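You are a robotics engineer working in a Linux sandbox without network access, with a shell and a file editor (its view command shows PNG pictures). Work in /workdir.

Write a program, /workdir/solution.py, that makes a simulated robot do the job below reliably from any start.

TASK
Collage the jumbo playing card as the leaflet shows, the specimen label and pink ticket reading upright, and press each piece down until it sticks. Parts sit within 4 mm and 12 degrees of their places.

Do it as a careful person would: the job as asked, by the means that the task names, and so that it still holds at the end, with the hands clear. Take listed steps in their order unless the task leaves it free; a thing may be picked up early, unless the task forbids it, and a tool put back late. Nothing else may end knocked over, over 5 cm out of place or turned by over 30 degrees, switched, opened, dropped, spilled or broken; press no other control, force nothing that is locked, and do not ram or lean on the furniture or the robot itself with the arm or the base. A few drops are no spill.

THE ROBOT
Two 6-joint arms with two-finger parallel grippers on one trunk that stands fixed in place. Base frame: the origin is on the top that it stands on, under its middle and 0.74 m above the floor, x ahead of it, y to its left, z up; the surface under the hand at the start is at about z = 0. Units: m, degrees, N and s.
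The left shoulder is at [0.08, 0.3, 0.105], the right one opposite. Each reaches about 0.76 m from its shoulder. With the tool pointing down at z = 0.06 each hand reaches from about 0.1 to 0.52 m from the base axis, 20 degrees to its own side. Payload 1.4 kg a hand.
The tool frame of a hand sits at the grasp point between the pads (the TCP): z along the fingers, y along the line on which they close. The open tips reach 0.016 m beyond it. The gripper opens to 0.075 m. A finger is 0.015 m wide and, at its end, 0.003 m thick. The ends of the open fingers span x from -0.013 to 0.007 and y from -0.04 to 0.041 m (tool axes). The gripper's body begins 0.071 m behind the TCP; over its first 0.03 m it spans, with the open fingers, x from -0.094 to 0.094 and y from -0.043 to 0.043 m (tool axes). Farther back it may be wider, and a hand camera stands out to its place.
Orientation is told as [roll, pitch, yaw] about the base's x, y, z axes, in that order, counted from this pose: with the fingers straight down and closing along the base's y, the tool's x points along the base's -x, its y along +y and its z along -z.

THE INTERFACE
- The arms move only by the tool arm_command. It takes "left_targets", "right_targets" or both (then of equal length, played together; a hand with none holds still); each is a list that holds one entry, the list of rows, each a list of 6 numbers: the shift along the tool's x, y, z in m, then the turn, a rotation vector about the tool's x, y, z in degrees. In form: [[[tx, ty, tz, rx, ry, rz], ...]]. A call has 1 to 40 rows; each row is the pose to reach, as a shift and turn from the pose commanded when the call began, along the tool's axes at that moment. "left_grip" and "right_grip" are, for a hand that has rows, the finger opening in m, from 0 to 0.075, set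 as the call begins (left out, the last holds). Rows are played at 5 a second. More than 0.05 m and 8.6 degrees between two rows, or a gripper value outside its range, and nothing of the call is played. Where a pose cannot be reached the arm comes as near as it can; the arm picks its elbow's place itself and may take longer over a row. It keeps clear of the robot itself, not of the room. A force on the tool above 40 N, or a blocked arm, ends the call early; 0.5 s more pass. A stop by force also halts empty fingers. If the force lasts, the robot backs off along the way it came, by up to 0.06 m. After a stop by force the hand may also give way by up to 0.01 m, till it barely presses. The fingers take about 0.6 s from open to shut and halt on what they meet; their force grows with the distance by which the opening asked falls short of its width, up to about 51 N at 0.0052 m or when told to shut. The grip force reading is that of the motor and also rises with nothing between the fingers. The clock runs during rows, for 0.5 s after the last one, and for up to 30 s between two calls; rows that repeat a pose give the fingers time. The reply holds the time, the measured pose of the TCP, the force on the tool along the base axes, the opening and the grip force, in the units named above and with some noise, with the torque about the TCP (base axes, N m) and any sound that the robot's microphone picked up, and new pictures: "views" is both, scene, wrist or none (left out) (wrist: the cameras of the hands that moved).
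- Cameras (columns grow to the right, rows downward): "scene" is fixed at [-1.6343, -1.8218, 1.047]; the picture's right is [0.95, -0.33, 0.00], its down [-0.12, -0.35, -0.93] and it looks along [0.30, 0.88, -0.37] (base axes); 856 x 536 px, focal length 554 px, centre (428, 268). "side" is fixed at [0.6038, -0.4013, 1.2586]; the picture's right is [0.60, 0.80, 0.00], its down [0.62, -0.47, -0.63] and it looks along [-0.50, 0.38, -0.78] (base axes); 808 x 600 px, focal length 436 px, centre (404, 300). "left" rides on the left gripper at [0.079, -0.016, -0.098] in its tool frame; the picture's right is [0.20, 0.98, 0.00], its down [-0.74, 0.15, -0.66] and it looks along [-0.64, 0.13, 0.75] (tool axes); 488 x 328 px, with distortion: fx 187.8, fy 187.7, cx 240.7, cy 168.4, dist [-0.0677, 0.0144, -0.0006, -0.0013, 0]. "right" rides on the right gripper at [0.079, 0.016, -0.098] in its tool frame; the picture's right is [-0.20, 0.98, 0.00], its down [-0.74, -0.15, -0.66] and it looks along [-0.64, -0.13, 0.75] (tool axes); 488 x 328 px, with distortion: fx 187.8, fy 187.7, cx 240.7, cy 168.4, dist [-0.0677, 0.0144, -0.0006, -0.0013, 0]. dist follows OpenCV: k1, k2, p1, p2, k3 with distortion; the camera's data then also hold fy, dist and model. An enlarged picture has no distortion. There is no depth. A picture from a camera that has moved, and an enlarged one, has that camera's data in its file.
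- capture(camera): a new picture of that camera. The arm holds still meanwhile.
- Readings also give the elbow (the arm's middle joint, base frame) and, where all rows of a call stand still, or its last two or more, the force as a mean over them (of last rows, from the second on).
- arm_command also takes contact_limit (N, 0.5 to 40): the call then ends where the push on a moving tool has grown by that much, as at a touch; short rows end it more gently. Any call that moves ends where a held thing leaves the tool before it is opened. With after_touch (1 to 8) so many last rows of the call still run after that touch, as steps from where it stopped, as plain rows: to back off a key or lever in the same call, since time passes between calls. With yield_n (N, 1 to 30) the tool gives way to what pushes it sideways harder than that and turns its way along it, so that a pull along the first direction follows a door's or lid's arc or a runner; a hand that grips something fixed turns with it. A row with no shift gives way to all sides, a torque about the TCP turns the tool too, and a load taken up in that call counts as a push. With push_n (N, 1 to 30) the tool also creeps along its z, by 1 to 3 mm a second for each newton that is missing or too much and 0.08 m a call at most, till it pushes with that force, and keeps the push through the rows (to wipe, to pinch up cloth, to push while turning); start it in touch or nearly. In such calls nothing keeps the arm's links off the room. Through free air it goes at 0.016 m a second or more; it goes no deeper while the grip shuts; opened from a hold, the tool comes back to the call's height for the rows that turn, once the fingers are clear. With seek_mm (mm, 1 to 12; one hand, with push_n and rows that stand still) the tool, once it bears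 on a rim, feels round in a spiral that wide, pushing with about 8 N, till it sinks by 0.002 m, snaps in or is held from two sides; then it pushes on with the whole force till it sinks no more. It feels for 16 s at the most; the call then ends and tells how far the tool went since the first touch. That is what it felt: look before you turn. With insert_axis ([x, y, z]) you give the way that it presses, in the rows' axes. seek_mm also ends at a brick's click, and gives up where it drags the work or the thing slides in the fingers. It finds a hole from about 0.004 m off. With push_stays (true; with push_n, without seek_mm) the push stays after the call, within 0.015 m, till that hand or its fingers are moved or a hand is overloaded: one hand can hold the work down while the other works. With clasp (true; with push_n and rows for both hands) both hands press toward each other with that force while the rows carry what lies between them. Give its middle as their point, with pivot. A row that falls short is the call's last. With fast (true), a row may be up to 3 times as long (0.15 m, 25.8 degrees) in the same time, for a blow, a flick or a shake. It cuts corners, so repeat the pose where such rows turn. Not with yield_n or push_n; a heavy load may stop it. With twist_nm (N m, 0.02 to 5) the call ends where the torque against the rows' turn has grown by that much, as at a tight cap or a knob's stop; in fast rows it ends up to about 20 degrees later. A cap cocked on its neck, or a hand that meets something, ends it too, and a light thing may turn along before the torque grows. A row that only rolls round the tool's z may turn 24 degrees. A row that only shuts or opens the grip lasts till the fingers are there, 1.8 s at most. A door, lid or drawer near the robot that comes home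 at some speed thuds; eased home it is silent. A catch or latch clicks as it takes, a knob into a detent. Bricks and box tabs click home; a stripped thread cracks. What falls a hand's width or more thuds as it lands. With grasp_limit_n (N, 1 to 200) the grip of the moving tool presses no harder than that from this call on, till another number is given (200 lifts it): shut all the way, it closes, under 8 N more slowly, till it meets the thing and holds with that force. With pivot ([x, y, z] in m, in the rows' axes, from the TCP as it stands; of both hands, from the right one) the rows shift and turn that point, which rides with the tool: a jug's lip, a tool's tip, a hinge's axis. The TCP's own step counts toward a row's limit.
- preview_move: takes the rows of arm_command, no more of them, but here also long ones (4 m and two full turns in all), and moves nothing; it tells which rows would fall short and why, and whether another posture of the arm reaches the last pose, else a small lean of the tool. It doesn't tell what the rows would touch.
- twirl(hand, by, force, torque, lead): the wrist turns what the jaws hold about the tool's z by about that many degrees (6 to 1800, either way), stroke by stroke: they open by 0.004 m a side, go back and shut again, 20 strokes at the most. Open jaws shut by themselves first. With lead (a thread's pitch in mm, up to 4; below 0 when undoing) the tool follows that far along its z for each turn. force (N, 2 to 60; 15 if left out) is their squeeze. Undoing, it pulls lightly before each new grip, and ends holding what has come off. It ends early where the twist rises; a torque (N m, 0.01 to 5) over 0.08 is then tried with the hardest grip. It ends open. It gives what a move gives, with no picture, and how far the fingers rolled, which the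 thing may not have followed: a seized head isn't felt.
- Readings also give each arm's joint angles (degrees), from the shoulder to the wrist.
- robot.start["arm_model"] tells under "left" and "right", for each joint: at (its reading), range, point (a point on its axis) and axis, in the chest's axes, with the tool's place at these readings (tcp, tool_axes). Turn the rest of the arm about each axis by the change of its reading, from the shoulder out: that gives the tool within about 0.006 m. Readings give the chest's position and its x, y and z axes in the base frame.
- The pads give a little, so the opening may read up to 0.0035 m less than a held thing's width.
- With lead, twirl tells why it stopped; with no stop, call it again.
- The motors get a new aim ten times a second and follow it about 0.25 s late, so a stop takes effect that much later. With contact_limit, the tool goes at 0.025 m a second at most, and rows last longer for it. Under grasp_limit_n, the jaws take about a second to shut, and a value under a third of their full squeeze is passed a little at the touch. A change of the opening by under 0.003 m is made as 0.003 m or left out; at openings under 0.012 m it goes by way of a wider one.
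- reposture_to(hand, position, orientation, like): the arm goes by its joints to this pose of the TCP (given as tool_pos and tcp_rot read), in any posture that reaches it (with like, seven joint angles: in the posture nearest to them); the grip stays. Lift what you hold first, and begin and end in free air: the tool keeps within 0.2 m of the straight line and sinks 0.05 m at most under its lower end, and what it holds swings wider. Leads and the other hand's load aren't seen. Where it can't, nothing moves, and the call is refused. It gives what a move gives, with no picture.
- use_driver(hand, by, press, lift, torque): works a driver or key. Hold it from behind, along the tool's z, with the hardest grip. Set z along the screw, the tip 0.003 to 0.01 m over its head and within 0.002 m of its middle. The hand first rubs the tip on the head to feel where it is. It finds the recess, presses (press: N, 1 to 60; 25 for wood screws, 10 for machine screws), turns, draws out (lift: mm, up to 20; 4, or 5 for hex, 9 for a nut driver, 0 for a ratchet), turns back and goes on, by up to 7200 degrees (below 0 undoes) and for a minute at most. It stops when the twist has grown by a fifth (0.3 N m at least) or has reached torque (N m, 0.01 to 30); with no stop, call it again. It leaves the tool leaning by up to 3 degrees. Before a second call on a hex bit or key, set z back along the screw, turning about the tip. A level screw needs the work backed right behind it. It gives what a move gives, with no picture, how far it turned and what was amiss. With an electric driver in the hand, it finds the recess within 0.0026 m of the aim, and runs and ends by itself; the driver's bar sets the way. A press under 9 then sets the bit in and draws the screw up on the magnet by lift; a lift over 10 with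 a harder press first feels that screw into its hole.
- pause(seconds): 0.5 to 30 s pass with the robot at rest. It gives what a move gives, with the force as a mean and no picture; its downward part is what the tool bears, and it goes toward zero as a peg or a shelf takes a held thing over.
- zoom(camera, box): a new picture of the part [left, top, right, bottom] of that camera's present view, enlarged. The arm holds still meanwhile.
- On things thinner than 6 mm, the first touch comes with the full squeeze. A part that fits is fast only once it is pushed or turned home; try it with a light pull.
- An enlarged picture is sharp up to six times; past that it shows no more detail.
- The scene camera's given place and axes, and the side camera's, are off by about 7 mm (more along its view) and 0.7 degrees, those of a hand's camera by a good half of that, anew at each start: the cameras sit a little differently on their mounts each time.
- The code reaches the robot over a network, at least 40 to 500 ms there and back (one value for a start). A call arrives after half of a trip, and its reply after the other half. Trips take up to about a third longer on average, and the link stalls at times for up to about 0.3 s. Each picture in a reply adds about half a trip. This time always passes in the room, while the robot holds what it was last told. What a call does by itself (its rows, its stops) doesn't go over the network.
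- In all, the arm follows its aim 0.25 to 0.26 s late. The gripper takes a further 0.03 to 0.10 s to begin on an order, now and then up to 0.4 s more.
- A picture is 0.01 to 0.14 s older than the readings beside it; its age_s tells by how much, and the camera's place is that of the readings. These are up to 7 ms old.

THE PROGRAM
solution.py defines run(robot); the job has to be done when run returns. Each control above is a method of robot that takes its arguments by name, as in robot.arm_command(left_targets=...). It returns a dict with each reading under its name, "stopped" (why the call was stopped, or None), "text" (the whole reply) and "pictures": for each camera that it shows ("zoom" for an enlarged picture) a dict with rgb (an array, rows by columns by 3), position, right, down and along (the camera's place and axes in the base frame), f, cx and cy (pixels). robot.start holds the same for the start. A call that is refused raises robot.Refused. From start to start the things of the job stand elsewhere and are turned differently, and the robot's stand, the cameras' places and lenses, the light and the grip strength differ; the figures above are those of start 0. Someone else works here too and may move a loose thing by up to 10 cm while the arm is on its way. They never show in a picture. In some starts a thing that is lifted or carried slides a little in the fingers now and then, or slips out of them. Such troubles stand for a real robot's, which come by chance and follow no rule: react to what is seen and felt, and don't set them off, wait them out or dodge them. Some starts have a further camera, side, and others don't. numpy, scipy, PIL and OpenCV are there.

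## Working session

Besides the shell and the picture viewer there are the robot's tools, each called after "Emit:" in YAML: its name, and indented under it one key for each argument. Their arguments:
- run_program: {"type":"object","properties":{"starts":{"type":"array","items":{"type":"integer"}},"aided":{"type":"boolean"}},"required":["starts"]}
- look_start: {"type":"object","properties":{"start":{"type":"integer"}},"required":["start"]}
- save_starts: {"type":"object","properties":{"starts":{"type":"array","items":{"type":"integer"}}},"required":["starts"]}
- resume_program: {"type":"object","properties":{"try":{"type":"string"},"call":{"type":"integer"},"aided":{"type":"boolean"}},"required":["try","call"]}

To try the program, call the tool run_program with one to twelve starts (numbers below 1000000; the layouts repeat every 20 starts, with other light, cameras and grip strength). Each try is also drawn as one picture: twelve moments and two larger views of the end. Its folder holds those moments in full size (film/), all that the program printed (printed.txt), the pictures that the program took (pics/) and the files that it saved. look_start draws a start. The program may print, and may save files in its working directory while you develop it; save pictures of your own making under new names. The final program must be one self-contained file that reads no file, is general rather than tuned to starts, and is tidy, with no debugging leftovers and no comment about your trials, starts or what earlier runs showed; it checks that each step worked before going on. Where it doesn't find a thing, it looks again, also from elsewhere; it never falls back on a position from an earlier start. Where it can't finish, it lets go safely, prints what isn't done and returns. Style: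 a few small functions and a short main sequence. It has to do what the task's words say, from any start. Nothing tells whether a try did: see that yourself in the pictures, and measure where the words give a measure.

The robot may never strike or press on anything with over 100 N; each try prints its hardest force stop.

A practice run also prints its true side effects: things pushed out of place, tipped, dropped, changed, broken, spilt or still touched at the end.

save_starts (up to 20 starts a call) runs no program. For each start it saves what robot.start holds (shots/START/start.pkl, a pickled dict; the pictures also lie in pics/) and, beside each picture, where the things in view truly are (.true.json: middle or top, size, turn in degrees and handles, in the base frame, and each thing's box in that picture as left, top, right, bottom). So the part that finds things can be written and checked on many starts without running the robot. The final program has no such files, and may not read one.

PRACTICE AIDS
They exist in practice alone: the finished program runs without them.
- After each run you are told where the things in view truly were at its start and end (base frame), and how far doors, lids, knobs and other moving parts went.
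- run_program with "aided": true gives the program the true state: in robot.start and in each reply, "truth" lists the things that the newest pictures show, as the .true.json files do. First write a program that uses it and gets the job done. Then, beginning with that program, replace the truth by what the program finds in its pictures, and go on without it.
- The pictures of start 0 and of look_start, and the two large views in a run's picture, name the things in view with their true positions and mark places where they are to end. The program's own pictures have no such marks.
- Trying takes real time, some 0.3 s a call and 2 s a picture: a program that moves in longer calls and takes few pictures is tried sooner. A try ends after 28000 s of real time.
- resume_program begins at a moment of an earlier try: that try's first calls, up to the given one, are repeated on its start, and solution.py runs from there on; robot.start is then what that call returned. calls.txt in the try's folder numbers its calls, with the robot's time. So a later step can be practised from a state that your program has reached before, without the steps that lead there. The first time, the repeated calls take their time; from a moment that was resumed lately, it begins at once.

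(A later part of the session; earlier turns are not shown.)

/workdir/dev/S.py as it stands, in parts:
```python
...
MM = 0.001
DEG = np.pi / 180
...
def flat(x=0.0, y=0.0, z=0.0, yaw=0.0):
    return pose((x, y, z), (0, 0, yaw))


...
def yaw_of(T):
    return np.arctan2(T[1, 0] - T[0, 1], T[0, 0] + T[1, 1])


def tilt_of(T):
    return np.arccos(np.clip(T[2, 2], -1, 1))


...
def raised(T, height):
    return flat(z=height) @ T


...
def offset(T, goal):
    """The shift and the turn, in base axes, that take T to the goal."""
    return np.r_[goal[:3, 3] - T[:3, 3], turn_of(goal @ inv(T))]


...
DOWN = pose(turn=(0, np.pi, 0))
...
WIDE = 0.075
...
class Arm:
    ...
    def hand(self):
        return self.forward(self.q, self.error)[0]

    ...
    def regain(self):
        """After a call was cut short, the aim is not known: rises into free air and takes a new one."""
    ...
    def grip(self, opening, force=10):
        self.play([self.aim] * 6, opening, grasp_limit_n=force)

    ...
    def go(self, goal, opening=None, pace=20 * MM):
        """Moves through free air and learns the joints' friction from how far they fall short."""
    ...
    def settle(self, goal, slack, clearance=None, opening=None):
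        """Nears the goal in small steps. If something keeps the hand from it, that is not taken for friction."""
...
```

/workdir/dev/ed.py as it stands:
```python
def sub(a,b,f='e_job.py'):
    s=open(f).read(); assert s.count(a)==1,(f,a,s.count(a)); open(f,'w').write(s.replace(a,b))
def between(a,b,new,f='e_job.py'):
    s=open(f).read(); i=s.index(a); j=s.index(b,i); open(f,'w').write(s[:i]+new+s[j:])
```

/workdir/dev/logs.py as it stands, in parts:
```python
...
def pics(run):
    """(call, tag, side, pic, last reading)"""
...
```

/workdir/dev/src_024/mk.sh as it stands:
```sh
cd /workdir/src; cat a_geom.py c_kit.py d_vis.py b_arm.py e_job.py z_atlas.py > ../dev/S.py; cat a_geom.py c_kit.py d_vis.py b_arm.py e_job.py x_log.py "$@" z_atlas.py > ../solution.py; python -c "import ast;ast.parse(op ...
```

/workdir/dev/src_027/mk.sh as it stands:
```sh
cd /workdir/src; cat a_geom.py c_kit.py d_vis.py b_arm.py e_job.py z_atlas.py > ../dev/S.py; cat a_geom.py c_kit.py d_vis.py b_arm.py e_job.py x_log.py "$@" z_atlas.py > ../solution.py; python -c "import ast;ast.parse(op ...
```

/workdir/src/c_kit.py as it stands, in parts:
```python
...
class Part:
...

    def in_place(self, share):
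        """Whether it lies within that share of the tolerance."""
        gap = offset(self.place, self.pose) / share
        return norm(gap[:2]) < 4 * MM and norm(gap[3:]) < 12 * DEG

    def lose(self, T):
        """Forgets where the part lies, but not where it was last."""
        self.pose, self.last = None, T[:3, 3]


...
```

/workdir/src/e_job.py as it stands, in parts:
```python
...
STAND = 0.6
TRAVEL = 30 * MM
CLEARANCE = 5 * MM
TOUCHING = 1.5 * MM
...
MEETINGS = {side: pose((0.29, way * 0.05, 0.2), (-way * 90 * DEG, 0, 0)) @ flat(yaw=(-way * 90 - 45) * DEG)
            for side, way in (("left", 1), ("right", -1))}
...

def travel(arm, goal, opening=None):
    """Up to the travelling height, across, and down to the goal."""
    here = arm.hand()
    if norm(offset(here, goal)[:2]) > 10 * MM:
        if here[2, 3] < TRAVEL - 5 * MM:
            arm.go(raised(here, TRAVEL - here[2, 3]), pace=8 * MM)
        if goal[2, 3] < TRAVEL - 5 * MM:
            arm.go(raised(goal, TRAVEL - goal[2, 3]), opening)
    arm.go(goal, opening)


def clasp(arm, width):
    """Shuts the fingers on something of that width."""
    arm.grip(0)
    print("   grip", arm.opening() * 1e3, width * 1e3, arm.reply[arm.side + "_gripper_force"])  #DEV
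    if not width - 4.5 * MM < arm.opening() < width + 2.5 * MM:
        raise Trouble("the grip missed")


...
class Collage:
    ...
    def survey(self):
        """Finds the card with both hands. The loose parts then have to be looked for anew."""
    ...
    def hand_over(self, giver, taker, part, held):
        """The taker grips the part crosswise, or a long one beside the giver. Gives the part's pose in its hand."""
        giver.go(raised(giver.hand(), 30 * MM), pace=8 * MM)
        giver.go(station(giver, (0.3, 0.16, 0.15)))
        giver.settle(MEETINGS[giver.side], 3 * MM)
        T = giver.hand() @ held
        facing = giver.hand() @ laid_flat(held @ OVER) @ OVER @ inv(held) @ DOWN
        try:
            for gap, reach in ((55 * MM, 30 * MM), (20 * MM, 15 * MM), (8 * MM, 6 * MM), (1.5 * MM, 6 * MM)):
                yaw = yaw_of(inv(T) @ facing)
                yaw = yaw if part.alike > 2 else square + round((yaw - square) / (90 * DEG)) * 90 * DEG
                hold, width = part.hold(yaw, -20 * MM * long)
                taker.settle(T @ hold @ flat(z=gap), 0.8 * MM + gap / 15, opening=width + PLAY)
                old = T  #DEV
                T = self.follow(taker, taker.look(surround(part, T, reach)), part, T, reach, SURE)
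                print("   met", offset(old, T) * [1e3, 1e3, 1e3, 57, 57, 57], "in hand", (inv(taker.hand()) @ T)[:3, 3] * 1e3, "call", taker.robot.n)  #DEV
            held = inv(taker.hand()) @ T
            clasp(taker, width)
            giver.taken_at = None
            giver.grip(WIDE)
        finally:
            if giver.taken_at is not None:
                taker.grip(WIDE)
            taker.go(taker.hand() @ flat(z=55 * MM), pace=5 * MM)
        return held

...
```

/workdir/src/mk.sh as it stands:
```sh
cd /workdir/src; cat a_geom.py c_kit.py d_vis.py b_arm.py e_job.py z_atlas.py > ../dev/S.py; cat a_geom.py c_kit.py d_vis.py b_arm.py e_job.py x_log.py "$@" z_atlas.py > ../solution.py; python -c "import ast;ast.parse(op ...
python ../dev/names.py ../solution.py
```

```bash
cd /workdir/src; cat d_vis.py; cat x_log.py x_t10.py x_t8.py; cat ../dev/mt.py ../dev/tr.sh ../dev/sum.sh ../dev/chk.py ../dev/ed.py
```

```text
GOOD, FOUND, SURE = 0.7, 0.8, 0.92
INSIDE = -0.6 * MM
STRIPE = 1.7 * MM
STIFF, LIMP = 0.15 * DEG, 4 * DEG
# Sections through a finger in mm: height, near and far edge, inner face, outer face at the near and far edge.
FINGER = [(0, -6.2, 6, 0.1, 2.85, 2.3), (26.7, -6.3, 29, 0.8, 7.55, 4), (70, -6.4, 63.3, 3.5, 25.8, 26.2)]


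def finger_solids(opening):
    """The two fingers as convex point sets in the hand frame."""
    solids = []
    for side in (1, -1):
        rings = [[(x * MM, side * (opening / 2 + y * MM), height * MM)
                  for x, y in ((near, inner), (far, inner), (near, outer_near), (far, outer_far))]
                 for height, near, far, inner, outer_near, outer_far in FINGER]
        solids += [np.array(lower + upper) for lower, upper in zip(rings, rings[1:])]
    return solids


def camera_pose(picture):
    return pose(picture["position"], turn_of(np.c_[picture["right"], picture["down"], picture["along"]]))


class View:
    """A picture without distortion, with its camera's pose and the solids that hide parts of it."""

    def __init__(self, picture, hand, mount, hiders):
        self.rgb, self.hand, self.camera, self.hiders = picture["rgb"].astype(np.float32), hand, hand @ mount, hiders
        f = picture["f"]
        self.lens = np.array([[f, 0, picture["cx"] - 0.5], [0, f, picture["cy"] - 0.5], [0, 0, 1]])

    def project(self, points):
        rays = apply(inv(self.camera), points) @ self.lens.T
        return rays[..., :2] / rays[..., 2:]

    def holds(self, pixel, margin):
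        return np.all(pixel > margin) and np.all(pixel < np.array(self.rgb.shape[1::-1]) - margin)

    def middle(self, height):
        """A level pose at that height in the middle of what a hand sees that points down."""
        return flat(self.camera[0, 3] + 0.07, self.camera[1, 3], height)

    def sharpness(self, T):
        """Pixels to the metre at T."""
        return self.lens[0, 0] / norm(T[:3, 3] - self.camera[:3, 3])


def outline_of(view, solids):
    """Points on the solids' joint outline in the view, and its outward normals in the picture."""
    hulls = [solid[cv2.convexHull(view.project(solid).astype(np.float32), returnPoints=False)[:, 0]] for solid in solids]
    rings, points, normals = [view.project(hull).astype(np.float32) for hull in hulls], [], []
    for hull, ring in zip(hulls, rings):
        for start, end, (dx, dy) in zip(np.roll(hull, 1, axis=0), hull, ring - np.roll(ring, 1, axis=0)):
            normal = np.array([dy, -dx]) / np.hypot(dx, dy)
            for point in np.linspace(start, end, int(np.hypot(dx, dy) / 4) + 3)[1:-1]:
                beside = view.project(point) + 2 * normal
                if view.holds(beside, 15) and all(cv2.pointPolygonTest(other, beside, False) < 0 for other in rings):
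                    points.append(point)
                    normals.append(normal)
    return np.array(points), np.array(normals)


def fit_outline(view, solids, camera):
    """Moves the camera till the dark solids' outline lies on edges. Gives its pose and the share that does."""
    light, change = np.log(view.rgb.max(axis=2) + 20), np.zeros(6)
    view.camera = camera
    for reach in (45, 30, 15, 6, 3):
        points, normals = outline_of(view, solids)
        steps = np.arange(-reach, reach, 0.25)
        probes = (view.project(points)[:, None] + steps[:, None] * normals[:, None]).astype(np.float32)
        profiles = cv2.remap(cv2.GaussianBlur(light, (0, 0), 1 + reach / 30), probes, None, cv2.INTER_CUBIC,
                             borderMode=cv2.BORDER_REPLICATE)
        edges = probes[np.arange(len(points)), np.argmax(profiles[:, 8:] - profiles[:, :-8], axis=1) + 4]

        def misfit(x):
            view.camera = camera @ pose(x[:3] * MM, x[3:] * DEG)
            gaps = np.sum((view.project(points) - edges) * normals, axis=1)
            return np.r_[np.arctan(gaps / (reach / 4)) * 0.5, x[:3] / 4, x[3:] / 0.4]

        change = least_squares(misfit, change).x
    return camera @ pose(change[:3] * MM, change[3:] * DEG), np.mean(abs(misfit(change)[:-6]) < 0.5)


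class Plan:
    """A view redrawn square on the plane of pose T, out to `half` on either side, with `scale` pixels a metre."""

    def __init__(self, view, T, half, scale):
        self.view, self.T, self.scale = view, T, scale
        self.eye = apply(inv(T), view.camera[:3, 3])
        self.middle = np.ceil(np.ones(2) * half * scale)
        self.size = tuple((2 * self.middle + 1).astype(int))
        to_plane = np.array([[1, 0, -self.middle[0]], [0, -1, self.middle[1]], [0, 0, scale]])
        warp = view.lens @ (inv(view.camera) @ T)[:3, [0, 1, 3]] @ to_plane
        flags = cv2.INTER_LINEAR | cv2.WARP_INVERSE_MAP
        self.seen = cv2.warpPerspective(shrunk(view.rgb, view.sharpness(T) / scale), warp, self.size, flags=flags,
                                        borderMode=cv2.BORDER_REPLICATE)
        self.clear = cv2.warpPerspective(np.ones(view.rgb.shape[:2], np.uint8), warp, self.size, flags=flags)
        for solid in view.hiders:
            self.hide(self.clear, apply(inv(T), solid))

    def pixels(self, points):
        rays = points - self.eye
        on_plane = self.eye[:2] + rays[:, :2] * (self.eye[2] / np.maximum(-rays[:, 2:], 5 * MM))
        return (on_plane * (1, -1) * self.scale + self.middle).astype(np.float32)

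    def hide(self, mask, solid):
        hull = np.round(cv2.convexHull(self.pixels(solid))).astype(np.int32)
        cv2.fillConvexPoly(mask, hull, 0)
        cv2.polylines(mask, [hull], True, 0, max(1, round(1.6 * MM * self.scale)))

    def draw(self, members, rim):
        """How the (part, pose in T) pairs should look: colours, where they show, and their heights."""
        colours, heights = np.zeros_like(self.seen), np.zeros(self.clear.shape)
        shown = np.zeros_like(self.clear)
        for part, at in sorted(members, key=lambda member: member[1][2, 3]):
            corners = np.array([(0, 0, 0), (0.01, 0, 0), (0, 0.01, 0)])
            in_print = corners[:, :2] * (1, -1) * part.scale + (np.array(part.art.shape[1::-1]) - 1) / 2
            warp = cv2.getAffineTransform(in_print.astype(np.float32), self.pixels(apply(at, corners)))
            art = cv2.warpAffine(shrunk(part.art, part.scale / self.scale), warp, self.size,
                                 borderMode=cv2.BORDER_REPLICATE)
            edge = [np.round(self.pixels(apply(at, part.outline)) * 16).astype(np.int32)]
            face = cv2.fillPoly(np.zeros_like(shown), edge, 1, shift=4)
            cv2.polylines(face, edge, True, int(rim > 0), max(1, round(2 * abs(rim) * self.scale)), shift=4)
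            self.hide(shown, apply(at, part.solid))
            face = face > 0
            colours[face], heights[face], shown[face] = art[face], at[2, 3], 1
        return colours, shown, heights


def shrunk(image, factor):
    """The image smoothed for being sampled that many times more coarsely."""
    return cv2.GaussianBlur(image, (0, 0), 0.45 * np.sqrt(factor ** 2 - 1)) if factor > 1.2 else image


def pattern(image, mask):
    """The image's fine pattern within the mask, free of shading and colour cast."""
    weight = np.dstack([mask] * 3).astype(np.float32)
    fine, coarse = (cv2.GaussianBlur(np.sqrt(image + 8) * weight, (0, 0), sigma)
                    / (cv2.GaussianBlur(weight, (0, 0), sigma) + 1e-4) for sigma in (1.0, 3.5))
    detail = (fine - coarse) / (coarse + 1e-3)
    return detail * weight / np.sqrt(np.sum(detail ** 2 * weight) / (weight.sum() + 1) + 1e-9)


def tints(image, mask):
    """Brightness and, weighing more, hue. What lies outside the mask takes the commonest colour."""
    layers = np.log(image + 10) @ np.float32([(0.33, 5, 1.5), (0.33, -5, 1.5), (0.33, 0, -3)])
    return (layers - np.median(layers[mask > 0], axis=0)) * mask[..., None] if mask.any() else layers * 0


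def whiteness(image, mask):
    """Near 1 where the image is as white as it gets, and near 0 on anything coloured or shaded."""
    white = np.percentile(image[mask > 0], 99.5) + 1 if mask.any() else 255
    layers = np.minimum(image.min(axis=2, keepdims=True) / white, 1).repeat(3, axis=2) ** 4
    return (layers * mask[..., None]).astype(np.float32)


def extent(members):
    return abs(np.vstack([apply(at, part.outline) for part, at in members])[:, :2]).max(0) + 4 * MM


def scales(view, T, members):
    """The coarsest and the finest scale at which a group is compared with the view."""
    finest = min(members[0][0].scale, view.sharpness(T))
    return min(finest, max(1 / MM, 24 / extent(members).max())), finest


def fit_step(view, T, members, scale, rim):
    """How alike the group at T and the view are, and the normal equations for a better T."""
    plan = Plan(view, T, extent(members) + max(rim, 0), scale)
    colours, shown, heights = plan.draw(members, rim)
    mask = shown & plan.clear
    rows, columns = np.nonzero(cv2.erode(mask, np.ones((3, 3))))
    if len(rows) < max(20, min(0.3 * shown.sum(), (30 * MM * scale) ** 2)):
        return 0, np.zeros((6, 6)), np.zeros(6)
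    seen, model = pattern(plan.seen, mask), pattern(colours, mask)
    down, right = (slope[rows, columns] for slope in np.gradient((seen + model) * scale / 2, axis=(0, 1)))
    seen, model = seen[rows, columns], model[rows, columns]
    rays = np.c_[columns - plan.middle[0], plan.middle[1] - rows, 0 * rows] / scale - plan.eye
    points = plan.eye + rays * (1 - heights[rows, columns, None] / plan.eye[2])
    slopes = np.stack([right, -down, (right * rays[:, :1] - down * rays[:, 1:2]) / plan.eye[2]], axis=-1)
    J = np.concatenate([slopes, np.cross(points[:, None], slopes)], axis=-1).reshape(-1, 6)
    likeness = np.sum(seen * model) / (norm(seen) * norm(model) + 1e-9)
    weights = np.repeat(0.01 / max(1 - likeness, 0.03) / (1 + np.mean((model - seen) ** 2, axis=1)), 3)
    return likeness, J.T * weights @ J, J.T * weights @ (model - seen).ravel()


def refine(view, T, members, tilt, rough=False):
    """Fits the pose of a rigid group of parts to the view, coarse to fine. Gives (likeness, pose).

    A rough fit goes by the group's outline on the board, and reaches farther."""
    guess, (coarse, fine) = T, scales(view, T, members)
    stiffness = np.diag([(5 * MM) ** -2] * 3 + [tilt ** -2] * 2 + [(5 * DEG) ** -2]) / (10 if rough else 1)
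    for scale in np.geomspace(*((coarse / 4, coarse) if rough else (coarse, fine)), 3):
        for _ in range(8):
            likeness, matrix, pull = fit_step(view, T, members, scale, 4 / scale if rough else INSIDE)
            step = np.linalg.solve(matrix + stiffness, pull - stiffness @ offset(np.eye(4), inv(guess) @ T))
            T = T @ pose(step[:3], step[3:])
            if norm(step[:3]) + norm(step[3:]) * norm(extent(members)) < 0.25 / scale:
                break
    return likeness, T


def search(view, T, members, reach, turns, scale, rim, feature=tints):
    """Slides and turns a group over its plane. Gives the best (likeness, pose) for each turn, best first."""
    wide = Plan(view, T, norm(extent(members)) + reach + 2 / scale, scale)
    seen, found = feature(wide.seen, wide.clear), []
    for turn in turns:
        group = [(part, flat(yaw=turn) @ at) for part, at in members]
        near = Plan(view, T, extent(group), scale)
        colours, shown, _ = near.draw(group, rim)
        model, weight = feature(colours, shown), shown.astype(np.float32)
        model = (model - model[shown > 0].mean(0)) * weight[..., None]
        left, top = (wide.middle - near.middle - np.ceil(reach * scale)).astype(int)
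        window = seen[top:len(seen) - top, left:seen.shape[1] - left]
        *sums, squares = (cv2.matchTemplate(layer, weight, cv2.TM_CCORR)
                          for layer in (*cv2.split(window), np.sum(window ** 2, axis=2)))
        power = squares - np.sum(np.square(sums), axis=0) / weight.sum() + np.sum(model ** 2)
        _, best, _, corner = cv2.minMaxLoc(2 * cv2.matchTemplate(window, model, cv2.TM_CCORR) / power)
        found.append((best, T @ flat(*(corner - np.ceil(reach * scale)) * (1, -1) / scale, 0, turn)))
    return sorted(found, key=lambda item: -item[0])


def all_turns(part, scale):
    """Turns that lie two or three pixels apart at the part's rim."""
    return np.linspace(0, 2 * np.pi, 4 * int(part.radius * scale * 0.6 + 1), endpoint=False)


def best_of(*fits):
    return max(fits, key=lambda fit: fit[0])


def best_fit(view, found, members, tilt):
    """Refines the first few distinct finds. Gives the best (likeness, pose)."""
    starts = []
    for _, T in found:
        if all(norm(offset(T, other) / np.repeat([0.9 * MM, 10 * DEG], 3)) > 1 for other in starts):
            starts.append(T)
    return best_of(*(refine(view, T, members, tilt) for T in starts[:4]))


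def identify(view, guess, members, reach):
    """Finds a group near the guess, however it is turned: by its outline on the board, or by its print alone."""
    part = members[0][0]
    coarse, fine = (min(pixels / min(part.radius, 24 * MM), view.sharpness(guess)) for pixels in (12, 24))
    outlined = search(view, guess, members, reach, all_turns(part, coarse), coarse, PRINT_RIM)[0][1]
    aslant = refine(view, outlined, members, LIMP, rough=True)[1]
    best = (0, guess)
    for middle, within in ((outlined, 2.5 * MM), (aslant, 2.5 * MM), (guess, reach)):
        if best[0] < SURE:
            found = search(view, middle, members, within, all_turns(part, fine), fine, INSIDE)
            best = best_of(best, best_fit(view, found, members, LIMP))
    return best


def track(view, guess, members, reach):
    """Finds a group close to where it is expected, whatever lies round it. Gives (likeness, pose).

    It keeps its tilt unless another fits clearly better. A striped print is also tried one stripe farther."""
    scale, turns = scales(view, guess, members)[0], np.array([0, -4, 4]) * DEG
    found = [search(view, guess, members, reach, turns, scale, rim, feature)[0]
             for rim, feature in ((INSIDE, tints), (INSIDE, pattern), (PRINT_RIM, tints))]
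    hops = STRIPE * np.r_[np.eye(2), -np.eye(2)] if members[0][0].radius < 25 * MM else []
    best = best_fit(view, [(0, guess)] + found, members, STIFF)
    while True:
        rival = best_of(refine(view, best[1], members, LIMP),
                        *(refine(view, best[1] @ flat(*hop), members, STIFF) for hop in hops))
        if rival[0] < best[0] + 0.004:
            return best
        best = rival


def trace(view, guess, members, reach):
    """Finds a white back close to where it is expected. Its outline does not tell its height, so that is kept."""
    part = members[0][0]
    turns = np.arange(-12, 13, 3) * DEG if part.alike <= 2 else [0]
    return search(view, guess, members, reach, turns, min(2 / MM, 40 / part.radius), 1.5 * MM, whiteness)[0]
import pickle
np.set_printoptions(precision=1,suppress=True,linewidth=200)
class Log:
    def __init__(s,robot):
        s.robot=robot; s.start=robot.start; s.Refused=robot.Refused; s.n=0; s.f=open('log.pkl','wb'); s.tag=''
        s.put('start',{},robot.start)
    def put(s,name,kw,r):
        r=dict(r); r['pictures']={c:{k:v for k,v in p.items() if k!='rgb'} for c,p in r.get('pictures',{}).items()}
        pickle.dump((s.n,s.tag,name,kw,r),s.f); s.f.flush(); s.n+=1
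    def __getattr__(s,name):
        def call(**kw):
            r=getattr(s.robot,name)(**kw); s.put(name,kw,r); return r
        return call
import builtins
_dbg=[]
def print(*a,**k):
    if not _dbg: _dbg.append(open('dbg.txt','w'))
    builtins.print(*a,file=_dbg[0],flush=True,**k)
def tip_out(c,part,spot):
    c.find(part); g,hold,width,_=c.plan(part,[part.pose]); w=1 if g.side=='left' else -1
    for lean in (16,10,5):
        h=laid_flat(hold)@pose(turn=(0,lean*DEG,0))
        if g.room(g.card@laid_flat(part.pose)@h)>5*DEG: hold=h; break
    travel(c.use(g),raised(g.card@laid_flat(part.pose)@hold,22*MM),WIDE); c.pick(g,part,hold,width)
    g.go(raised(g.hand(),40*MM),pace=8*MM)
    p=apply(g.card,np.array([*spot,0.16])); G=pose(p,(-w*100*DEG,0,0))@flat(yaw=-w*90*DEG)
    G=max((turned(G,(0,0,w*a*DEG),p) for a in (0,15,30,45)),key=g.room)
    g.go(G); g.taken_at=None; g.grip(WIDE); part.lose(flat(*spot)); part.tried=[]
    g.go(raised(g.hand(),30*MM)); print('HOOK dropped',part.name,spot,'call',g.robot.n)
def hook(c):
    old=c.add; layer1=c.arms[0].robot.start['pictures'].get('side') is None or True
    def add(part):
        i=c.parts.index(part)
        if i<KEEP: return old(part)
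        if c.arms[-1].card is None: c.survey()
        for p in c.parts[i:]: c.find(p)
        for p,spot in zip(c.parts[i:],SPOTS):
            try: tip_out(c,p,spot)
            except Trouble as e: print('HOOK TROUBLE',e); c.let_go(p)
        for arm in c.arms:
            c.use(arm)
            for pt in LOOKS:
                plane=flat(*apply(arm.card,np.array([*pt,0]))[:2],6*MM)
                travel(arm,flat(0.03,0,0.04)@plane,WIDE); arm.robot.tag='look'
                v=arm.look(apply(plane,CORNERS*0.08)); v.rgb=v.rgb.astype(np.uint8)
                VIEWS.append((arm.robot.n,arm.side,v.__dict__,plane,arm.card,[at for _,at in c.stuck]))
        pickle.dump(VIEWS,open('views.pkl','wb'))
        return False
    c.add=add
VIEWS=[]
KEEP=5; SPOTS=[(0,0.03),(0.02,-0.02),(0.04,-0.1),(-0.02,0),(0.01,0.04),(-0.05,-0.1),(0,-0.04),(0,-0.1)]
LOOKS=[(0,0),(0.06,-0.08),(-0.06,-0.08),(0,0.05)]
DROPS={'sky panel':(0.55,30),'pink ticket':(0.9,30),'specimen label':(0.5,30),'leaf':(0.8,30),'cornflower':(0.08,25),'wing':(1.0,35),'white flower':(0.75,30),'yellow centre':(0.9,30)}
def hook(c):
    old=c.lay
    def lay(arm,part,held):
        if part.name in DROPS:
            f,h=DROPS.pop(part.name); a=arm.hand(); b=arm.card@part.place@inv(held); d=offset(a,b)
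            g=turned(pose(d[:3]*f)@a,d[3:]*f,a[:3,3]+d[:3]*f); g[2,3]=h*MM
            travel(arm,g); arm.grip(arm.opening()+4*MM); arm.grip(0); arm.adrift=True
            print('DROPPED at',(inv(arm.card)@arm.hand())[:3,3]*1e3,'call',arm.robot.n); raise Trouble('slip')
        old(arm,part,held)
    c.lay=lay
from ds import *
L=vis.load('../runs/022_start23')
class F: start=L[0][4]
c=Collage(F); g=c.arms[0]
pts=np.array([(0,0,0),(0,.04,0),(0,-.04,0),(.094,.043,.087),(.094,-.043,.087),(-.094,.03,.1),(-.094,-.03,.1),(.04,0,.04),(-.04,0,0)]+[(x,y,.2) for x in(-.05,.05) for y in(-.05,.05)])
def low(q0,q1): return min(apply(g.forward(x,g.error)[0],pts)[:,2].min() for x in np.linspace(q0,q1,20))*1e3
qm=g.solve(MEETINGS['left'],g.error)[0]
for h in (.03,.06,.09):
  R=[]
  for x,y,yaw,lean in itertools.product((.18,.3,.45),(-.1,.05,.2,.38),(-90,0,90),(-18,0,18)):
    q,r=g.solve(flat(x,y,h,yaw*DEG)@pose(turn=(0,lean*DEG,0)),g.error)
    if r>0: R.append((round(low(q,qm)),x,y,yaw,lean,round(abs(q-qm).max()/DEG)))
  print(h,sorted(R)[:4],max(r[-1] for r in R))
# troubles of runs with this prefix
for r in /workdir/runs/$1_*; do echo "== $(basename $r): $(grep -E '^Not|^All' $r/dbg.txt | cut -c1-60)"; grep -nE "TROUBLE|DROPPED|CUT" $r/dbg.txt | cut -c1-140; done
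# brief log of a run
grep -vE "pick gap|loose|spot" $1/dbg.txt | sed -e 's/card moved.*held/held/' -e 's/card moved.*//' | cut -c1-150
import sys,re,glob,numpy as np,collections
np.set_printoptions(precision=2,suppress=True,linewidth=200)
R=collections.defaultdict(list); LK=collections.defaultdict(list); LO=collections.defaultdict(list); HZ=collections.defaultdict(list)
for pat in sys.argv[1:]:
  for f in glob.glob('/workdir/runs/%s*/dbg.txt'%pat):
    cur=None
    for l in open(f):
        m=re.match(r'(\S.*?) (left|right) \[',l)
        if m and not l.startswith(('mount','card')): cur=m[1]
        m=re.search(r'CHECK (.*?) \[(.*?)\] \[(.*?)\]',l)
        if m: R[m[1]].append([float(x) for x in (m[2]+' '+m[3]).split()])
        m=re.search(r'like (\S+) +both (\S+)',l)
        if m: LK[cur].append((float(m[1]),float(m[2])))
        m=re.search(r'held \[(.*?)\]',l)
        if m: HZ[cur].append([float(x) for x in m[1].split()])
        m=re.search(r'like (\S+) +loose',l)
        if m: LO[cur].append(float(m[1]))
for k,v in R.items():
    v=np.array(v); print('%-15s'%k,len(v),'mean',v.mean(0)[[0,1,2,5]],'sd',v.std(0)[[0,1,2,5]],'part %.2f %.2f'%(np.min(LK[k],0)[0],np.median(LK[k],0)[0]),'card %.2f'%np.min(LK[k],0)[1],'loose %.2f %.2f'%(min(LO[k]),np.median(LO[k])),'heldz %.1f %.1f'%(np.mean(HZ[k],0)[2],np.std(HZ[k],0)[2]))
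def sub(a,b,f='e_job.py'):
    s=open(f).read(); assert s.count(a)==1,(f,a,s.count(a)); open(f,'w').write(s.replace(a,b))
def between(a,b,new,f='e_job.py'):
    s=open(f).read(); i=s.index(a); j=s.index(b,i); open(f,'w').write(s[:i]+new+s[j:])
```

```bash
cd /workdir; grep -n "def hand_over" -A32 dev/S.py; ls runs | tail -30
```

```text
944:    def hand_over(self, giver, taker, part, held):
945-        """The taker grips the part crosswise, or a long one beside the giver. Gives the part's pose in its hand."""
946-        long, square = part.size.max() > 60 * MM, part.grips[0] * DEG
947-        giver.go(raised(giver.hand(), 40 * MM), pace=8 * MM)
948-        giver.settle(MEETINGS[giver.side], 3 * MM)
949-        T, facing = giver.hand() @ held, giver.hand() @ DOWN @ flat(yaw=(180 if long else 90) * DEG)
950-        try:
951-            for gap, reach in ((55 * MM, 30 * MM), (20 * MM, 15 * MM), (8 * MM, 6 * MM), (1.5 * MM, 6 * MM)):
952-                yaw = yaw_of(inv(T) @ facing)
953-                yaw = yaw if part.alike > 2 else square + round((yaw - square) / (90 * DEG)) * 90 * DEG
954-                hold, width = part.hold(yaw, -20 * MM * long)
955-                taker.settle(T @ hold @ flat(z=gap), 0.8 * MM + gap / 15, opening=width + PLAY)
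956-                old = T  #DEV
957-                T = self.follow(taker, taker.look(surround(part, T, reach)), part, T, reach, SURE)
958-                print("   met", offset(old, T) * [1e3, 1e3, 1e3, 57, 57, 57], "in hand", (inv(taker.hand()) @ T)[:3, 3] * 1e3, "call", taker.robot.n)  #DEV
959-            held = inv(taker.hand()) @ T
960-            clasp(taker, width)
961-            giver.taken_at = None
962-            giver.grip(WIDE)
963-        finally:
964-            if giver.taken_at is not None:
965-                taker.grip(WIDE)
966-            taker.go(taker.hand() @ flat(z=55 * MM), pace=5 * MM)
967-        return held
968-
969-    def stick(self, part):
970-        """Lays a part and presses it down. Tells whether it got so far, or had first to be set down for another grip."""
971-        if self.card_lost or self.arms[-1].card is None:
972-            self.survey()
973-        self.find(part)
974-        if part.pose[2, 2] < 0:
975-            self.turn_over(part)
976-            return False
025_start23
026_start40
026_start42
026_start43
026_start45
026_start47
026_start50
026_start51
026_start63
027_start41
027_start42
027_start44
027_start48
027_start52
027_start55
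027_start56
027_start62
027_start63
027_start83
028_start55
029_start55
030_start55
031_start55
032_start55
033_start62
034_start62
035_start0
036_start0
037_start9
038_start9
```

```bash
cd /workdir/src; cat > /tmp/e.py <<'EOF'
from ed import *
sub('TRAVEL = 30 * MM\n','TRAVEL, SWING = 30 * MM, 90 * MM\n')
between('def travel(','def clasp(','''def travel(arm, goal, opening=None):
    """Up to the travelling height, across, and down to the goal. A hand that swings round needs more height."""
    here = arm.hand()
    height = TRAVEL if tilt_of(inv(here) @ goal) < 50 * DEG else SWING
    if norm(offset(here, goal)[:2]) > 10 * MM:
        if here[2, 3] < height - 5 * MM:
            arm.go(raised(here, height - here[2, 3]), pace=8 * MM)
        if goal[2, 3] < height - 5 * MM:
            arm.go(raised(goal, height - goal[2, 3]), opening)
    arm.go(goal, opening)


''')
between('        giver.go(raised(giver.hand(), 30 * MM), pace=8 * MM)\n','                taker.settle(T @ hold','''        travel(giver, MEETINGS[giver.side])
        giver.settle(MEETINGS[giver.side], 3 * MM)
        T = giver.hand() @ held
        try:
            for gap, reach in ((55 * MM, 30 * MM), (20 * MM, 15 * MM), (8 * MM, 6 * MM), (1.5 * MM, 6 * MM)):
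                hold, width = part.hold_opposite(inv(T) @ giver.hand())
''')
sub('"""The taker grips the part crosswise, or a long one beside the giver. Gives the part\'s pose in its hand."""','"""The taker comes at the part\'s face and takes it from the giver. Gives the part\'s pose in its hand."""')
sub('''    def in_place(self, share):''','''    def hold_opposite(self, other):
        """The same for a hand that takes it from another at its back: crosswise, or a long part beside that one."""
        yaw, square = yaw_of(other @ DOWN) + (180 if self.long else 90) * DEG, self.grips[0] * DEG
        if self.alike <= 2:
            yaw = square + round((yaw - square) / (90 * DEG)) * 90 * DEG
        along = (flat(yaw=-yaw) @ other)[0, 3]
        return self.hold(yaw, self.long * (along + 22 * MM * (1 if along < -5 * MM else -1)))

    def in_place(self, share):''','c_kit.py')
sub("    g.go(raised(g.hand(),40*MM),pace=8*MM)\n","",'x_t10.py')
sub("g.go(G);","travel(g,G);",'x_t10.py')
EOF
PYTHONPATH=../dev python /tmp/e.py; sh mk.sh x_t6.py; grep -n "def hand_over" -A24 e_job.py; cat ../runs/038_start9/calls.txt | tail -5; grep -n "HOOK" ../runs/038_start9/dbg.txt; grep -nE "TROUBLE" ../runs/027_start55/dbg.txt ../runs/027_start62/dbg.txt | head -20
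```

```text
363:    def hand_over(self, giver, taker, part, held):
364-        """The taker comes at the part's face and takes it from the giver. Gives the part's pose in its hand."""
365-        travel(giver, MEETINGS[giver.side])
366-        giver.settle(MEETINGS[giver.side], 3 * MM)
367-        T = giver.hand() @ held
368-        try:
369-            for gap, reach in ((55 * MM, 30 * MM), (20 * MM, 15 * MM), (8 * MM, 6 * MM), (1.5 * MM, 6 * MM)):
370-                hold, width = part.hold_opposite(inv(T) @ giver.hand())
371-                taker.settle(T @ hold @ flat(z=gap), 0.8 * MM + gap / 15, opening=width + PLAY)
372-                old = T  #DEV
373-                T = self.follow(taker, taker.look(surround(part, T, reach)), part, T, reach, SURE)
374-                print("   met", offset(old, T) * [1e3, 1e3, 1e3, 57, 57, 57], "in hand", (inv(taker.hand()) @ T)[:3, 3] * 1e3, "call", taker.robot.n)  #DEV
375-            held = inv(taker.hand()) @ T
376-            clasp(taker, width)
377-            giver.taken_at = None
378-            giver.grip(WIDE)
379-        finally:
380-            if giver.taken_at is not None:
381-                taker.grip(WIDE)
382-            taker.go(taker.hand() @ flat(z=55 * MM), pace=5 * MM)
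383-        return held
384-
385-    def stick(self, part):
386-        """Lays a part and presses it down. Tells whether it got so far, or had first to be set down for another grip."""
387-        if self.card_lost or self.arms[-1].card is None:
408 864.2 s arm_command
409 864.5 s zoom
410 867.4 s arm_command
411 867.7 s zoom
412 874.2 s arm_command
116:HOOK dropped leaf (0, 0.03) call 245
127:HOOK dropped leaf (0.02, -0.02) call 264
134:HOOK dropped cornflower (0.04, -0.1) call 275
141:HOOK dropped finch (-0.02, 0) call 291
152:HOOK TROUBLE the grip missed
167:HOOK TROUBLE stopped in row 17 (left hand): the force on the tool passed its limit at 42 N (the readings are from after the stop); the commanded pose is now the measured one
176:HOOK dropped white flower (0, -0.04) call 379
183:HOOK dropped yellow centre (0, -0.1) call 394
../runs/027_start55/dbg.txt:94:TROUBLE specimen label stopped in row 5 (left hand): the held thing left the tool; the commanded pose is now the measured one call 171
../runs/027_start55/dbg.txt:101:TROUBLE specimen label it is not where it should be call 190
../runs/027_start55/dbg.txt:141:TROUBLE specimen label it is not to be seen call 279
../runs/027_start55/dbg.txt:169:TROUBLE specimen label it is not to be seen call 357
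../runs/027_start55/dbg.txt:198:TROUBLE specimen label it is not to be seen call 436
../runs/027_start55/dbg.txt:226:TROUBLE specimen label it is not to be seen call 514
../runs/027_start55/dbg.txt:253:TROUBLE specimen label it is not to be seen call 591
../runs/027_start62/dbg.txt:134:TROUBLE leaf stopped in row 8 (left hand): the held thing left the tool; the commanded pose is now the measured one call 240
../runs/027_start62/dbg.txt:140:TROUBLE leaf it is not where it should be call 252
../runs/027_start62/dbg.txt:144:TROUBLE leaf it is not where it should be call 257
../runs/027_start62/dbg.txt:149:TROUBLE leaf it is not where it should be call 263
../runs/027_start62/dbg.txt:160:TROUBLE leaf the card is not where it lay call 284
../runs/027_start62/dbg.txt:169:TROUBLE leaf it is not where it should be call 308
```

```bash
cd /workdir/src; cat x_t9.py x_t7.py; sed -n 165,175p ../runs/027_start55/calls.txt; sed -n 85,104p ../runs/027_start55/dbg.txt | cut -c1-170; ls ../runs/027_start55 ../runs/027_start55/pics | head -20; grep -c . ../solution.py
```

```text
FLIP=None
def hook(c):
    old=c.add; rng=np.random.default_rng(int(abs(c.arms[0].robot.start['left_tool_pos'][0])*1e5))
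    def add(part):
        if FLIP is None or part.name in FLIP:
            try:
                if c.arms[-1].card is None: c.survey()
                c.find(part); g,hold,width,_=c.plan(part,[part.pose]); t=c.arms[g is c.arms[0]]
                print('HOOK flip',part.name,g.side,'call',g.robot.n)
                travel(c.use(g),raised(g.card@laid_flat(part.pose)@hold,22*MM),WIDE)
                held=c.hand_over(g,t,part.back(),c.pick(g,part,hold,width)@OVER)
                T=flat(SPARE[0]+rng.uniform(-.04,.04),SPARE[1],SPARE[2],yaw_of(inv(t.card)@held)+rng.uniform(-1,1))
                set_down(c.use(t),part,T,held); part.tried=[]
                print('HOOK flipped',part.name,T[:3,3]*1e3,'call',g.robot.n)
            except Trouble as e: print('HOOK TROUBLE',e,'call',c.arms[0].robot.n)
        return old(part)
    c.add=add
def run(robot):
    robot=Log(robot)
    c=Collage(robot)
    arm=c.arms[0]; c.find_card(arm)
    def show(t): print(t,'hand',arm.hand()[:3,3]*1e3,'aim-read',offset(arm.read(),arm.aim)*[1e3,1e3,1e3,57,57,57],arm.adrift)
    g=flat(arm.card[0,3]-0.02,arm.card[1,3]+0.075,0.015)
    travel(arm,g,0); show('above')
    try: arm.play([raised(arm.aim,-h*MM) for h in range(3,60,3)],contact_limit=6)
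    except Trouble as e: show('stop '+str(e))
    arm.regain(); show('regained'); print(arm.reply['text'])
    travel(arm,g); print('miss',offset(arm.hand(),g)*[1e3,1e3,1e3,57,57,57]); show('again')
    arm.go(raised(g,0.03))
    try: arm.play([flat(x=0.01*k)@arm.aim for k in range(1,24)])
    except Trouble as e: show('stop '+str(e))
    arm.regain(); show('regained')
    travel(arm,g); print('miss',offset(arm.hand(),g)*[1e3,1e3,1e3,57,57,57]); show('again')
165 335.4 s arm_command
166 335.8 s zoom
167 337.9 s arm_command
168 338.2 s zoom
169 341.2 s arm_command
170 343.4 s arm_command
171 345.6 s arm_command
172 347.6 s arm_command
173 348.7 s reposture_to
174 351.0 s arm_command
175 352.6 s arm_command
CUT stopped in row 5 (left hand): the held thing left the tool; the commanded pose is now the measured one t: 343.4
left_tool_pos: [0.28, 0.2061, 0.0577]
left_tcp_rot: [-2.5, -0.2, 1.8]
left_wrist_force: [0.9, -0.5, 0.2]
left_torque: [0.01, 0.02, -0.01]
left_width: 0.0234
left_gripper_force: 0.0
left_joint
specimen label: stopped in row 5 (left hand): the held thing left the tool; the commanded pose is now the measured one
TROUBLE specimen label stopped in row 5 (left hand): the held thing left the tool; the commanded pose is now the measured one call 171
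  spot specimen label 0.84 0.39 [289.2 208.7   4.7] -88.9 1.4
  spot specimen label 0.29 0.21 [345.4 210.4   3.1] 93.2 2.9
  spot specimen label 0.41 0.18 [346.4 196.7  -8.4] 164.6 14.5
  spot specimen label 0.34 0.92 [213.3 235.2   9.3] 92.2 0.5
specimen label left [0. 0. 0.] call 188
   again 0.38 0.36   like 0.38specimen label: it is not where it should be
TROUBLE specimen label it is not where it should be call 190
  spot specimen label 0.51 0.59 [148.5 266.7  22.3] -81.6 3.7
  spot specimen label 0.43 0.27 [144.2 267.3  29.3] 170.7 6.6
  spot specimen label 0.43 0.58 [153.2 246.5  10.2] -83.6 1.1
../runs/027_start55:
calls.txt
dbg.txt
film
film.png
log.pkl
pics
printed.txt
solution.py

../runs/027_start55/pics:
000_left.json
000_left.png
000_right.json
000_right.png
000_scene.json
000_scene.png
000_side.json
000_side.png
004_zoom.json
1116
```

```bash
cd /workdir/src; cat > x_t11.py <<'EOF'
DONE=4; LAST=[(0.28,0.206)]; LAID=None
_run=run
def run(robot):
    class R:
        Refused=robot.Refused
        def __getattr__(s,n): return getattr(robot,n)
    r=R(); st=dict(robot.start); pics={}
    for side in ('left','right'):
        rep=robot.capture(camera=side); pics[side]=rep['pictures'][side]
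        st.update({k:v for k,v in rep.items() if k.startswith(side)})
    st['pictures']=pics; r.start=st; _run(r)
def hook(c):
    for p in c.parts[:DONE]: p.pose=p.place; p.sticks=True; c.stuck.append((p,p.place))
    for arm in c.arms: arm.adrift=True; arm.regain(); arm.grip(WIDE)
    c.survey()
    for p,xy in zip(c.parts[DONE:],LAST):
        p.lose(inv(c.arms[0].card)@flat(*xy))
    old=c.add
    def add(part):
        i=c.parts.index(part)
        return True if i<DONE else old(part) if i<DONE+len(LAST)+1 else False
    c.add=add
EOF
sh mk.sh x_t11.py
```

```text
unused {'LAID'}
```

Emit:
resume_program:
  try: "027_start55"
  call: 174

```text
start 55: the program ran to its end; ended at 584 s after 98 calls; force stops 0; side effects: none; picture: runs/039_start55/film.png
truly, at the start (base frame, m): sky panel middle [0.385, 0.21, 0.02], turned -90.0 degrees; blue script strip middle [0.385, 0.3, 0.02], turned -90.0 degrees; lace border middle [0.215, 0.235, 0.02], turned -90.0 degrees; finch cutout middle [0.4, -0.054, 0.02], turned -90.0 degrees; large cornflower middle [0.4, -0.135, 0.02], turned -90.0 degrees; bird number label middle [0.24, 0.35, 0.02], turned 0.0 degrees; small white flower middle [0.31, -0.125, 0.02], turned -90.0 degrees; king of clubs card middle [0.315, 0.07, 0.011], turned -90.0 degrees; collage project board middle [0.315, 0.07, 0.009], turned -90.0 degrees; collage leaflet middle [0.585, 0.07, 0.133], turned -90.0 degrees
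truly, at the end (base frame, m): sky panel middle [0.328, 0.062, 0.014], turned -90.0 degrees; blue script strip middle [0.32, 0.101, 0.014], turned -90.0 degrees; lace border middle [0.261, 0.069, 0.014], turned -90.0 degrees; specimen label middle [0.276, 0.09, 0.014], turned -89.0 degrees; pink ticket middle [0.275, 0.056, 0.014], turned -90.0 degrees; large cornflower middle [0.4, -0.135, 0.02], turned -90.0 degrees; leaf cutout middle [0.293, 0.077, 0.018], turned -98.0 degrees; bird number label middle [0.24, 0.35, 0.02], turned 0.0 degrees; small white flower middle [0.31, -0.125, 0.02], turned -90.0 degrees; yellow flower center middle [0.31, -0.19, 0.02], turned -90.0 degrees; king of clubs card middle [0.315, 0.07, 0.011], turned -90.0 degrees; collage project board middle [0.315, 0.07, 0.009], turned -90.0 degrees
```

```bash
cd /workdir; cut -c1-170 runs/039_start55/dbg.txt | head -70
```

```text
mount left [ 2.4  2.2 -4.8] 0.98
  spot playing card  0.88 0.89 [312.3  62.2   1.2] -87.7 3.5
card left [312.7  67.6   0. ] -87.73266275673743 error [ 3.   1.9 -0.1]
mount right [ 3.2 -5.2 -4.2] 0.97
  spot playing card  0.85 0.89 [318.2  64.2   0.2] -90.5 1.5
card right [318.9  66.6   0. ] -90.45423093852784 error [ 0.7 -1.4 -0. ]
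  spot specimen label  0.85 0.98 [282.7 206.   10. ] -88.5 1.5
specimen label left [ 0.  0. 90.] call 20 
   like 0.97   loose [282.4 205.5   9.2] -88.8 tilt 0.2 moved [-0.3 -0.5 -0.8]
   like 0.97   loose [282.4 205.2   9.4] -89.0 tilt 0.2 moved [-0.  -0.4  0.2]
   pick gap [-0.4 -0.8 -8.5]
   like 0.97   loose [282.4 205.    9.7] -88.7 tilt 1.7 moved [ 0.  -0.2  0.3]
   pick gap [-0.3 -0.5  0.5]
   grip 33.300000000000004 34.0 13.8
   like 0.95   both 0.88 card moved [ 0.7 -1.7  0.1] fix [-0.3 -2.7 -0.4] held [-0.3 -0.1  5.4] [ -0.3   1.9 -89.4] lift 8.4 gap [  1.7  -2.1 -10.4]
   like 0.95   both 0.88 card moved [-0.   0.  -0.1] fix [0.6 0.  0.1] held [-0.4 -0.1  5.5] [ -0.3   1.9 -89.3] lift 8.6 gap [ 0.2  0.3 -4.6]
   like 0.95   both 0.89 card moved [ 0.1 -0.4 -0.3] fix [ 0.3  0.7 -1.2] held [-0.3 -0.1  5.4] [ -0.2   1.9 -89.3] lift 8.5 gap [-0.3  0.  -0.5]
   like 0.97   both 0.88 card moved [ 0.6  0.3 -0. ] fix [0.  0.1 0. ] 
   CHECK specimen label [0.2 0.4 0.3] [ 0.1 -0.   1. ]
   press 26 [ 2.4 -0.1 19.3] [ 0.1  0.3 -1.3]
   like 0.97   both 0.88 card moved [-0.5 -0.7 -0.1] fix [ 0.1 -0.  -0.1] 
   CHECK specimen label [0.1 0.4 0.3] [ 0.1 -0.1  0.9]
  spot finch  0.49 0.19 [364.4 111.4   8.9] 10.4 1.6
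  spot number label  0.70 0.98 [238.9 346.4   8.8] 1.7 1.0
  spot white flower  0.54 0.00 [367.1 108.4   8. ] 0.0 0.0
  spot leaf  0.97 0.97 [ 216.3 -127.4    9.8] -91.0 9.5
  spot leaf  0.96 0.97 [217.7 -56.7   6.3] -89.6 7.4
  spot cornflower  0.89 0.98 [ 401.2 -139.4    7.1] -90.6 0.8
  spot finch  0.89 0.98 [402.2 -58.5   7.7] -90.9 0.5
  spot white flower  0.82 0.92 [ 311.6 -128.6    7.6] -90.6 0.8
  spot yellow centre  0.65 0.95 [ 310.9 -193.6    7.3] -90.3 0.7
leaf right [  0.   0. 180.] call 63 
   like 0.97   loose [ 218.2 -125.8    3.8] -89.9 tilt 5.7 moved [ 1.9  1.5 -6. ]
   like 0.97   loose [ 217.  -129.1    9.6] -90.5 tilt 0.1 moved [-1.2 -3.2  5.8]
   pick gap [-1.7 -4.3 -3.7]
   like 0.97   loose [ 216.7 -129.     9.8] -90.4 tilt 0.1 moved [-0.3  0.1  0.1]
   pick gap [-0.6 -0.7  0.2]
   grip 10.9 12.0 20.5
   like 0.96   both 0.85 card moved [-0.6 -0.1  0.2] fix [-0.9 -0.  -0.3] held [-0.7  0.4  5.1] [  0.   -0.2 180. ] lift 5.0 gap [ -0.4   1.1 -11.6]
   like 0.96   both 0.86 card moved [-0.8 -0.4  0.1] fix [-0.3  0.2 -0. ] held [-0.9  0.4  5.4] [  0.1  -0.3 179.9] lift 5.0 gap [-0.2 -0.3 -4.5]
   like 0.96   both 0.86 card moved [0.  0.6 0. ] fix [-0.  -0.1  0.1] held [-0.9  0.4  5.4] [  0.3  -0.3 179.9] lift 5.0 gap [-0.1 -0.1  2.9]
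   like 0.97   both 0.86 card moved [0.  1.6 0.5] fix [-0.1 -0.5  1.3] 
   CHECK leaf [-1.3 -0.3  1.3] [-1.3 -0.4  0.2]
   press 26 [ 2.6 -0.2 17.8] [ 1.  -1.3 -1.9]
   like 0.97   both 0.84 card moved [-0.8 -1.4 -0.1] fix [-0.3  0.1  0.3] 
   CHECK leaf [-1.3 -0.1  0.9] [-0.3  0.1  0.5]
Not done: leaf, cornflower, finch, wing, number label, white flower, yellow centre
```

View /workdir/runs/039_start55/film.png

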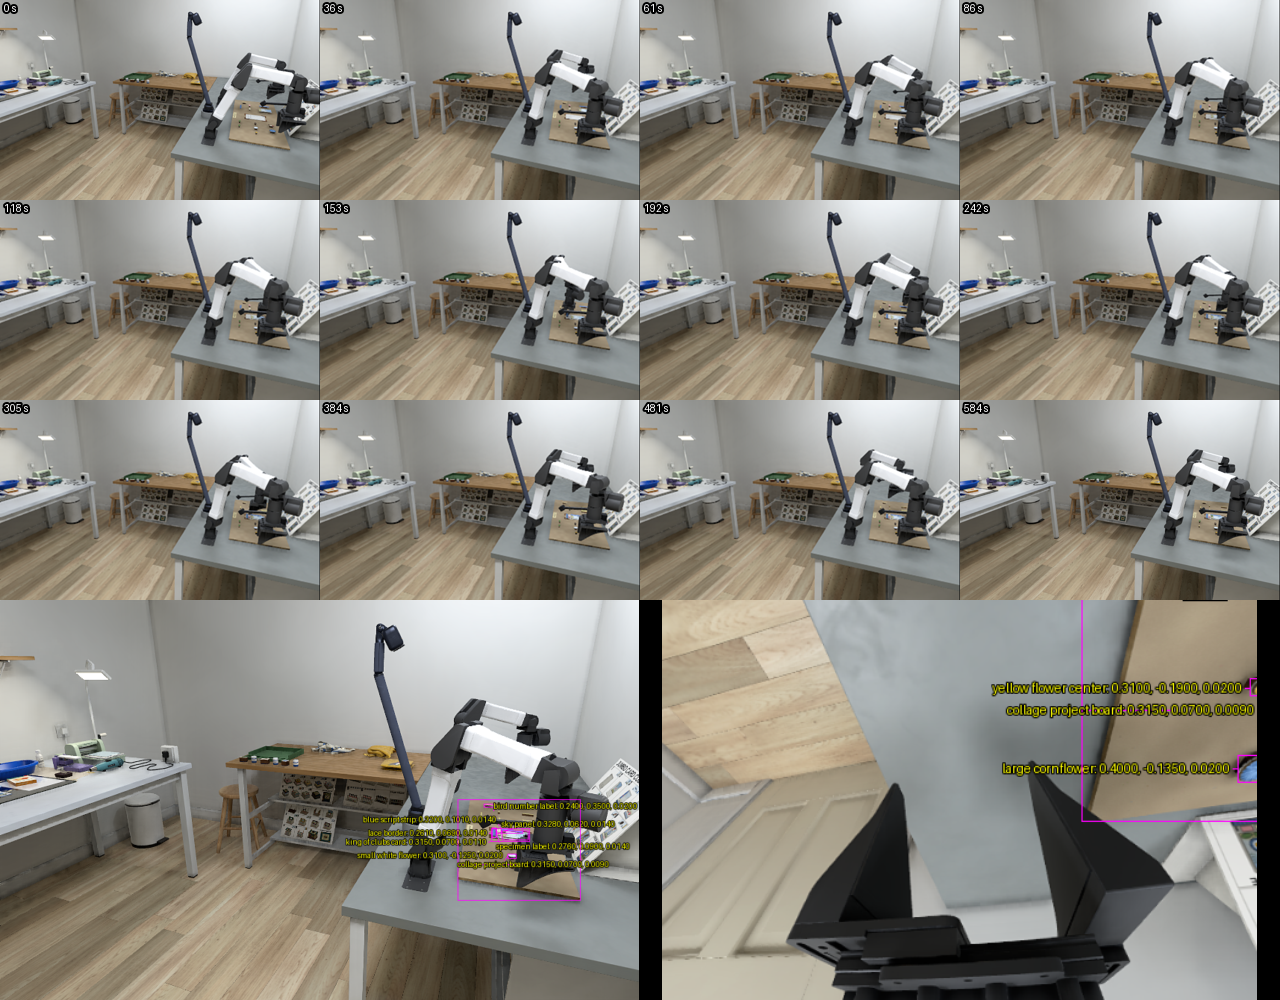

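```bash
cd /workdir/src; sed -i 's/^DONE=4.*/DONE=5; LAST=[(0,0.03),(0.02,-0.02),(0.04,-0.1)]/; s/p.lose(inv(c.arms\[0\].card)@flat(\*xy))/p.lose(flat(*xy))/; s/i<DONE+len(LAST)+1/i<DONE+len(LAST)/' x_t11.py; sh mk.sh x_t11.py; cat x_t11.py | head -1
```

```text
DONE=5; LAST=[(0,0.03),(0.02,-0.02),(0.04,-0.1)]
```

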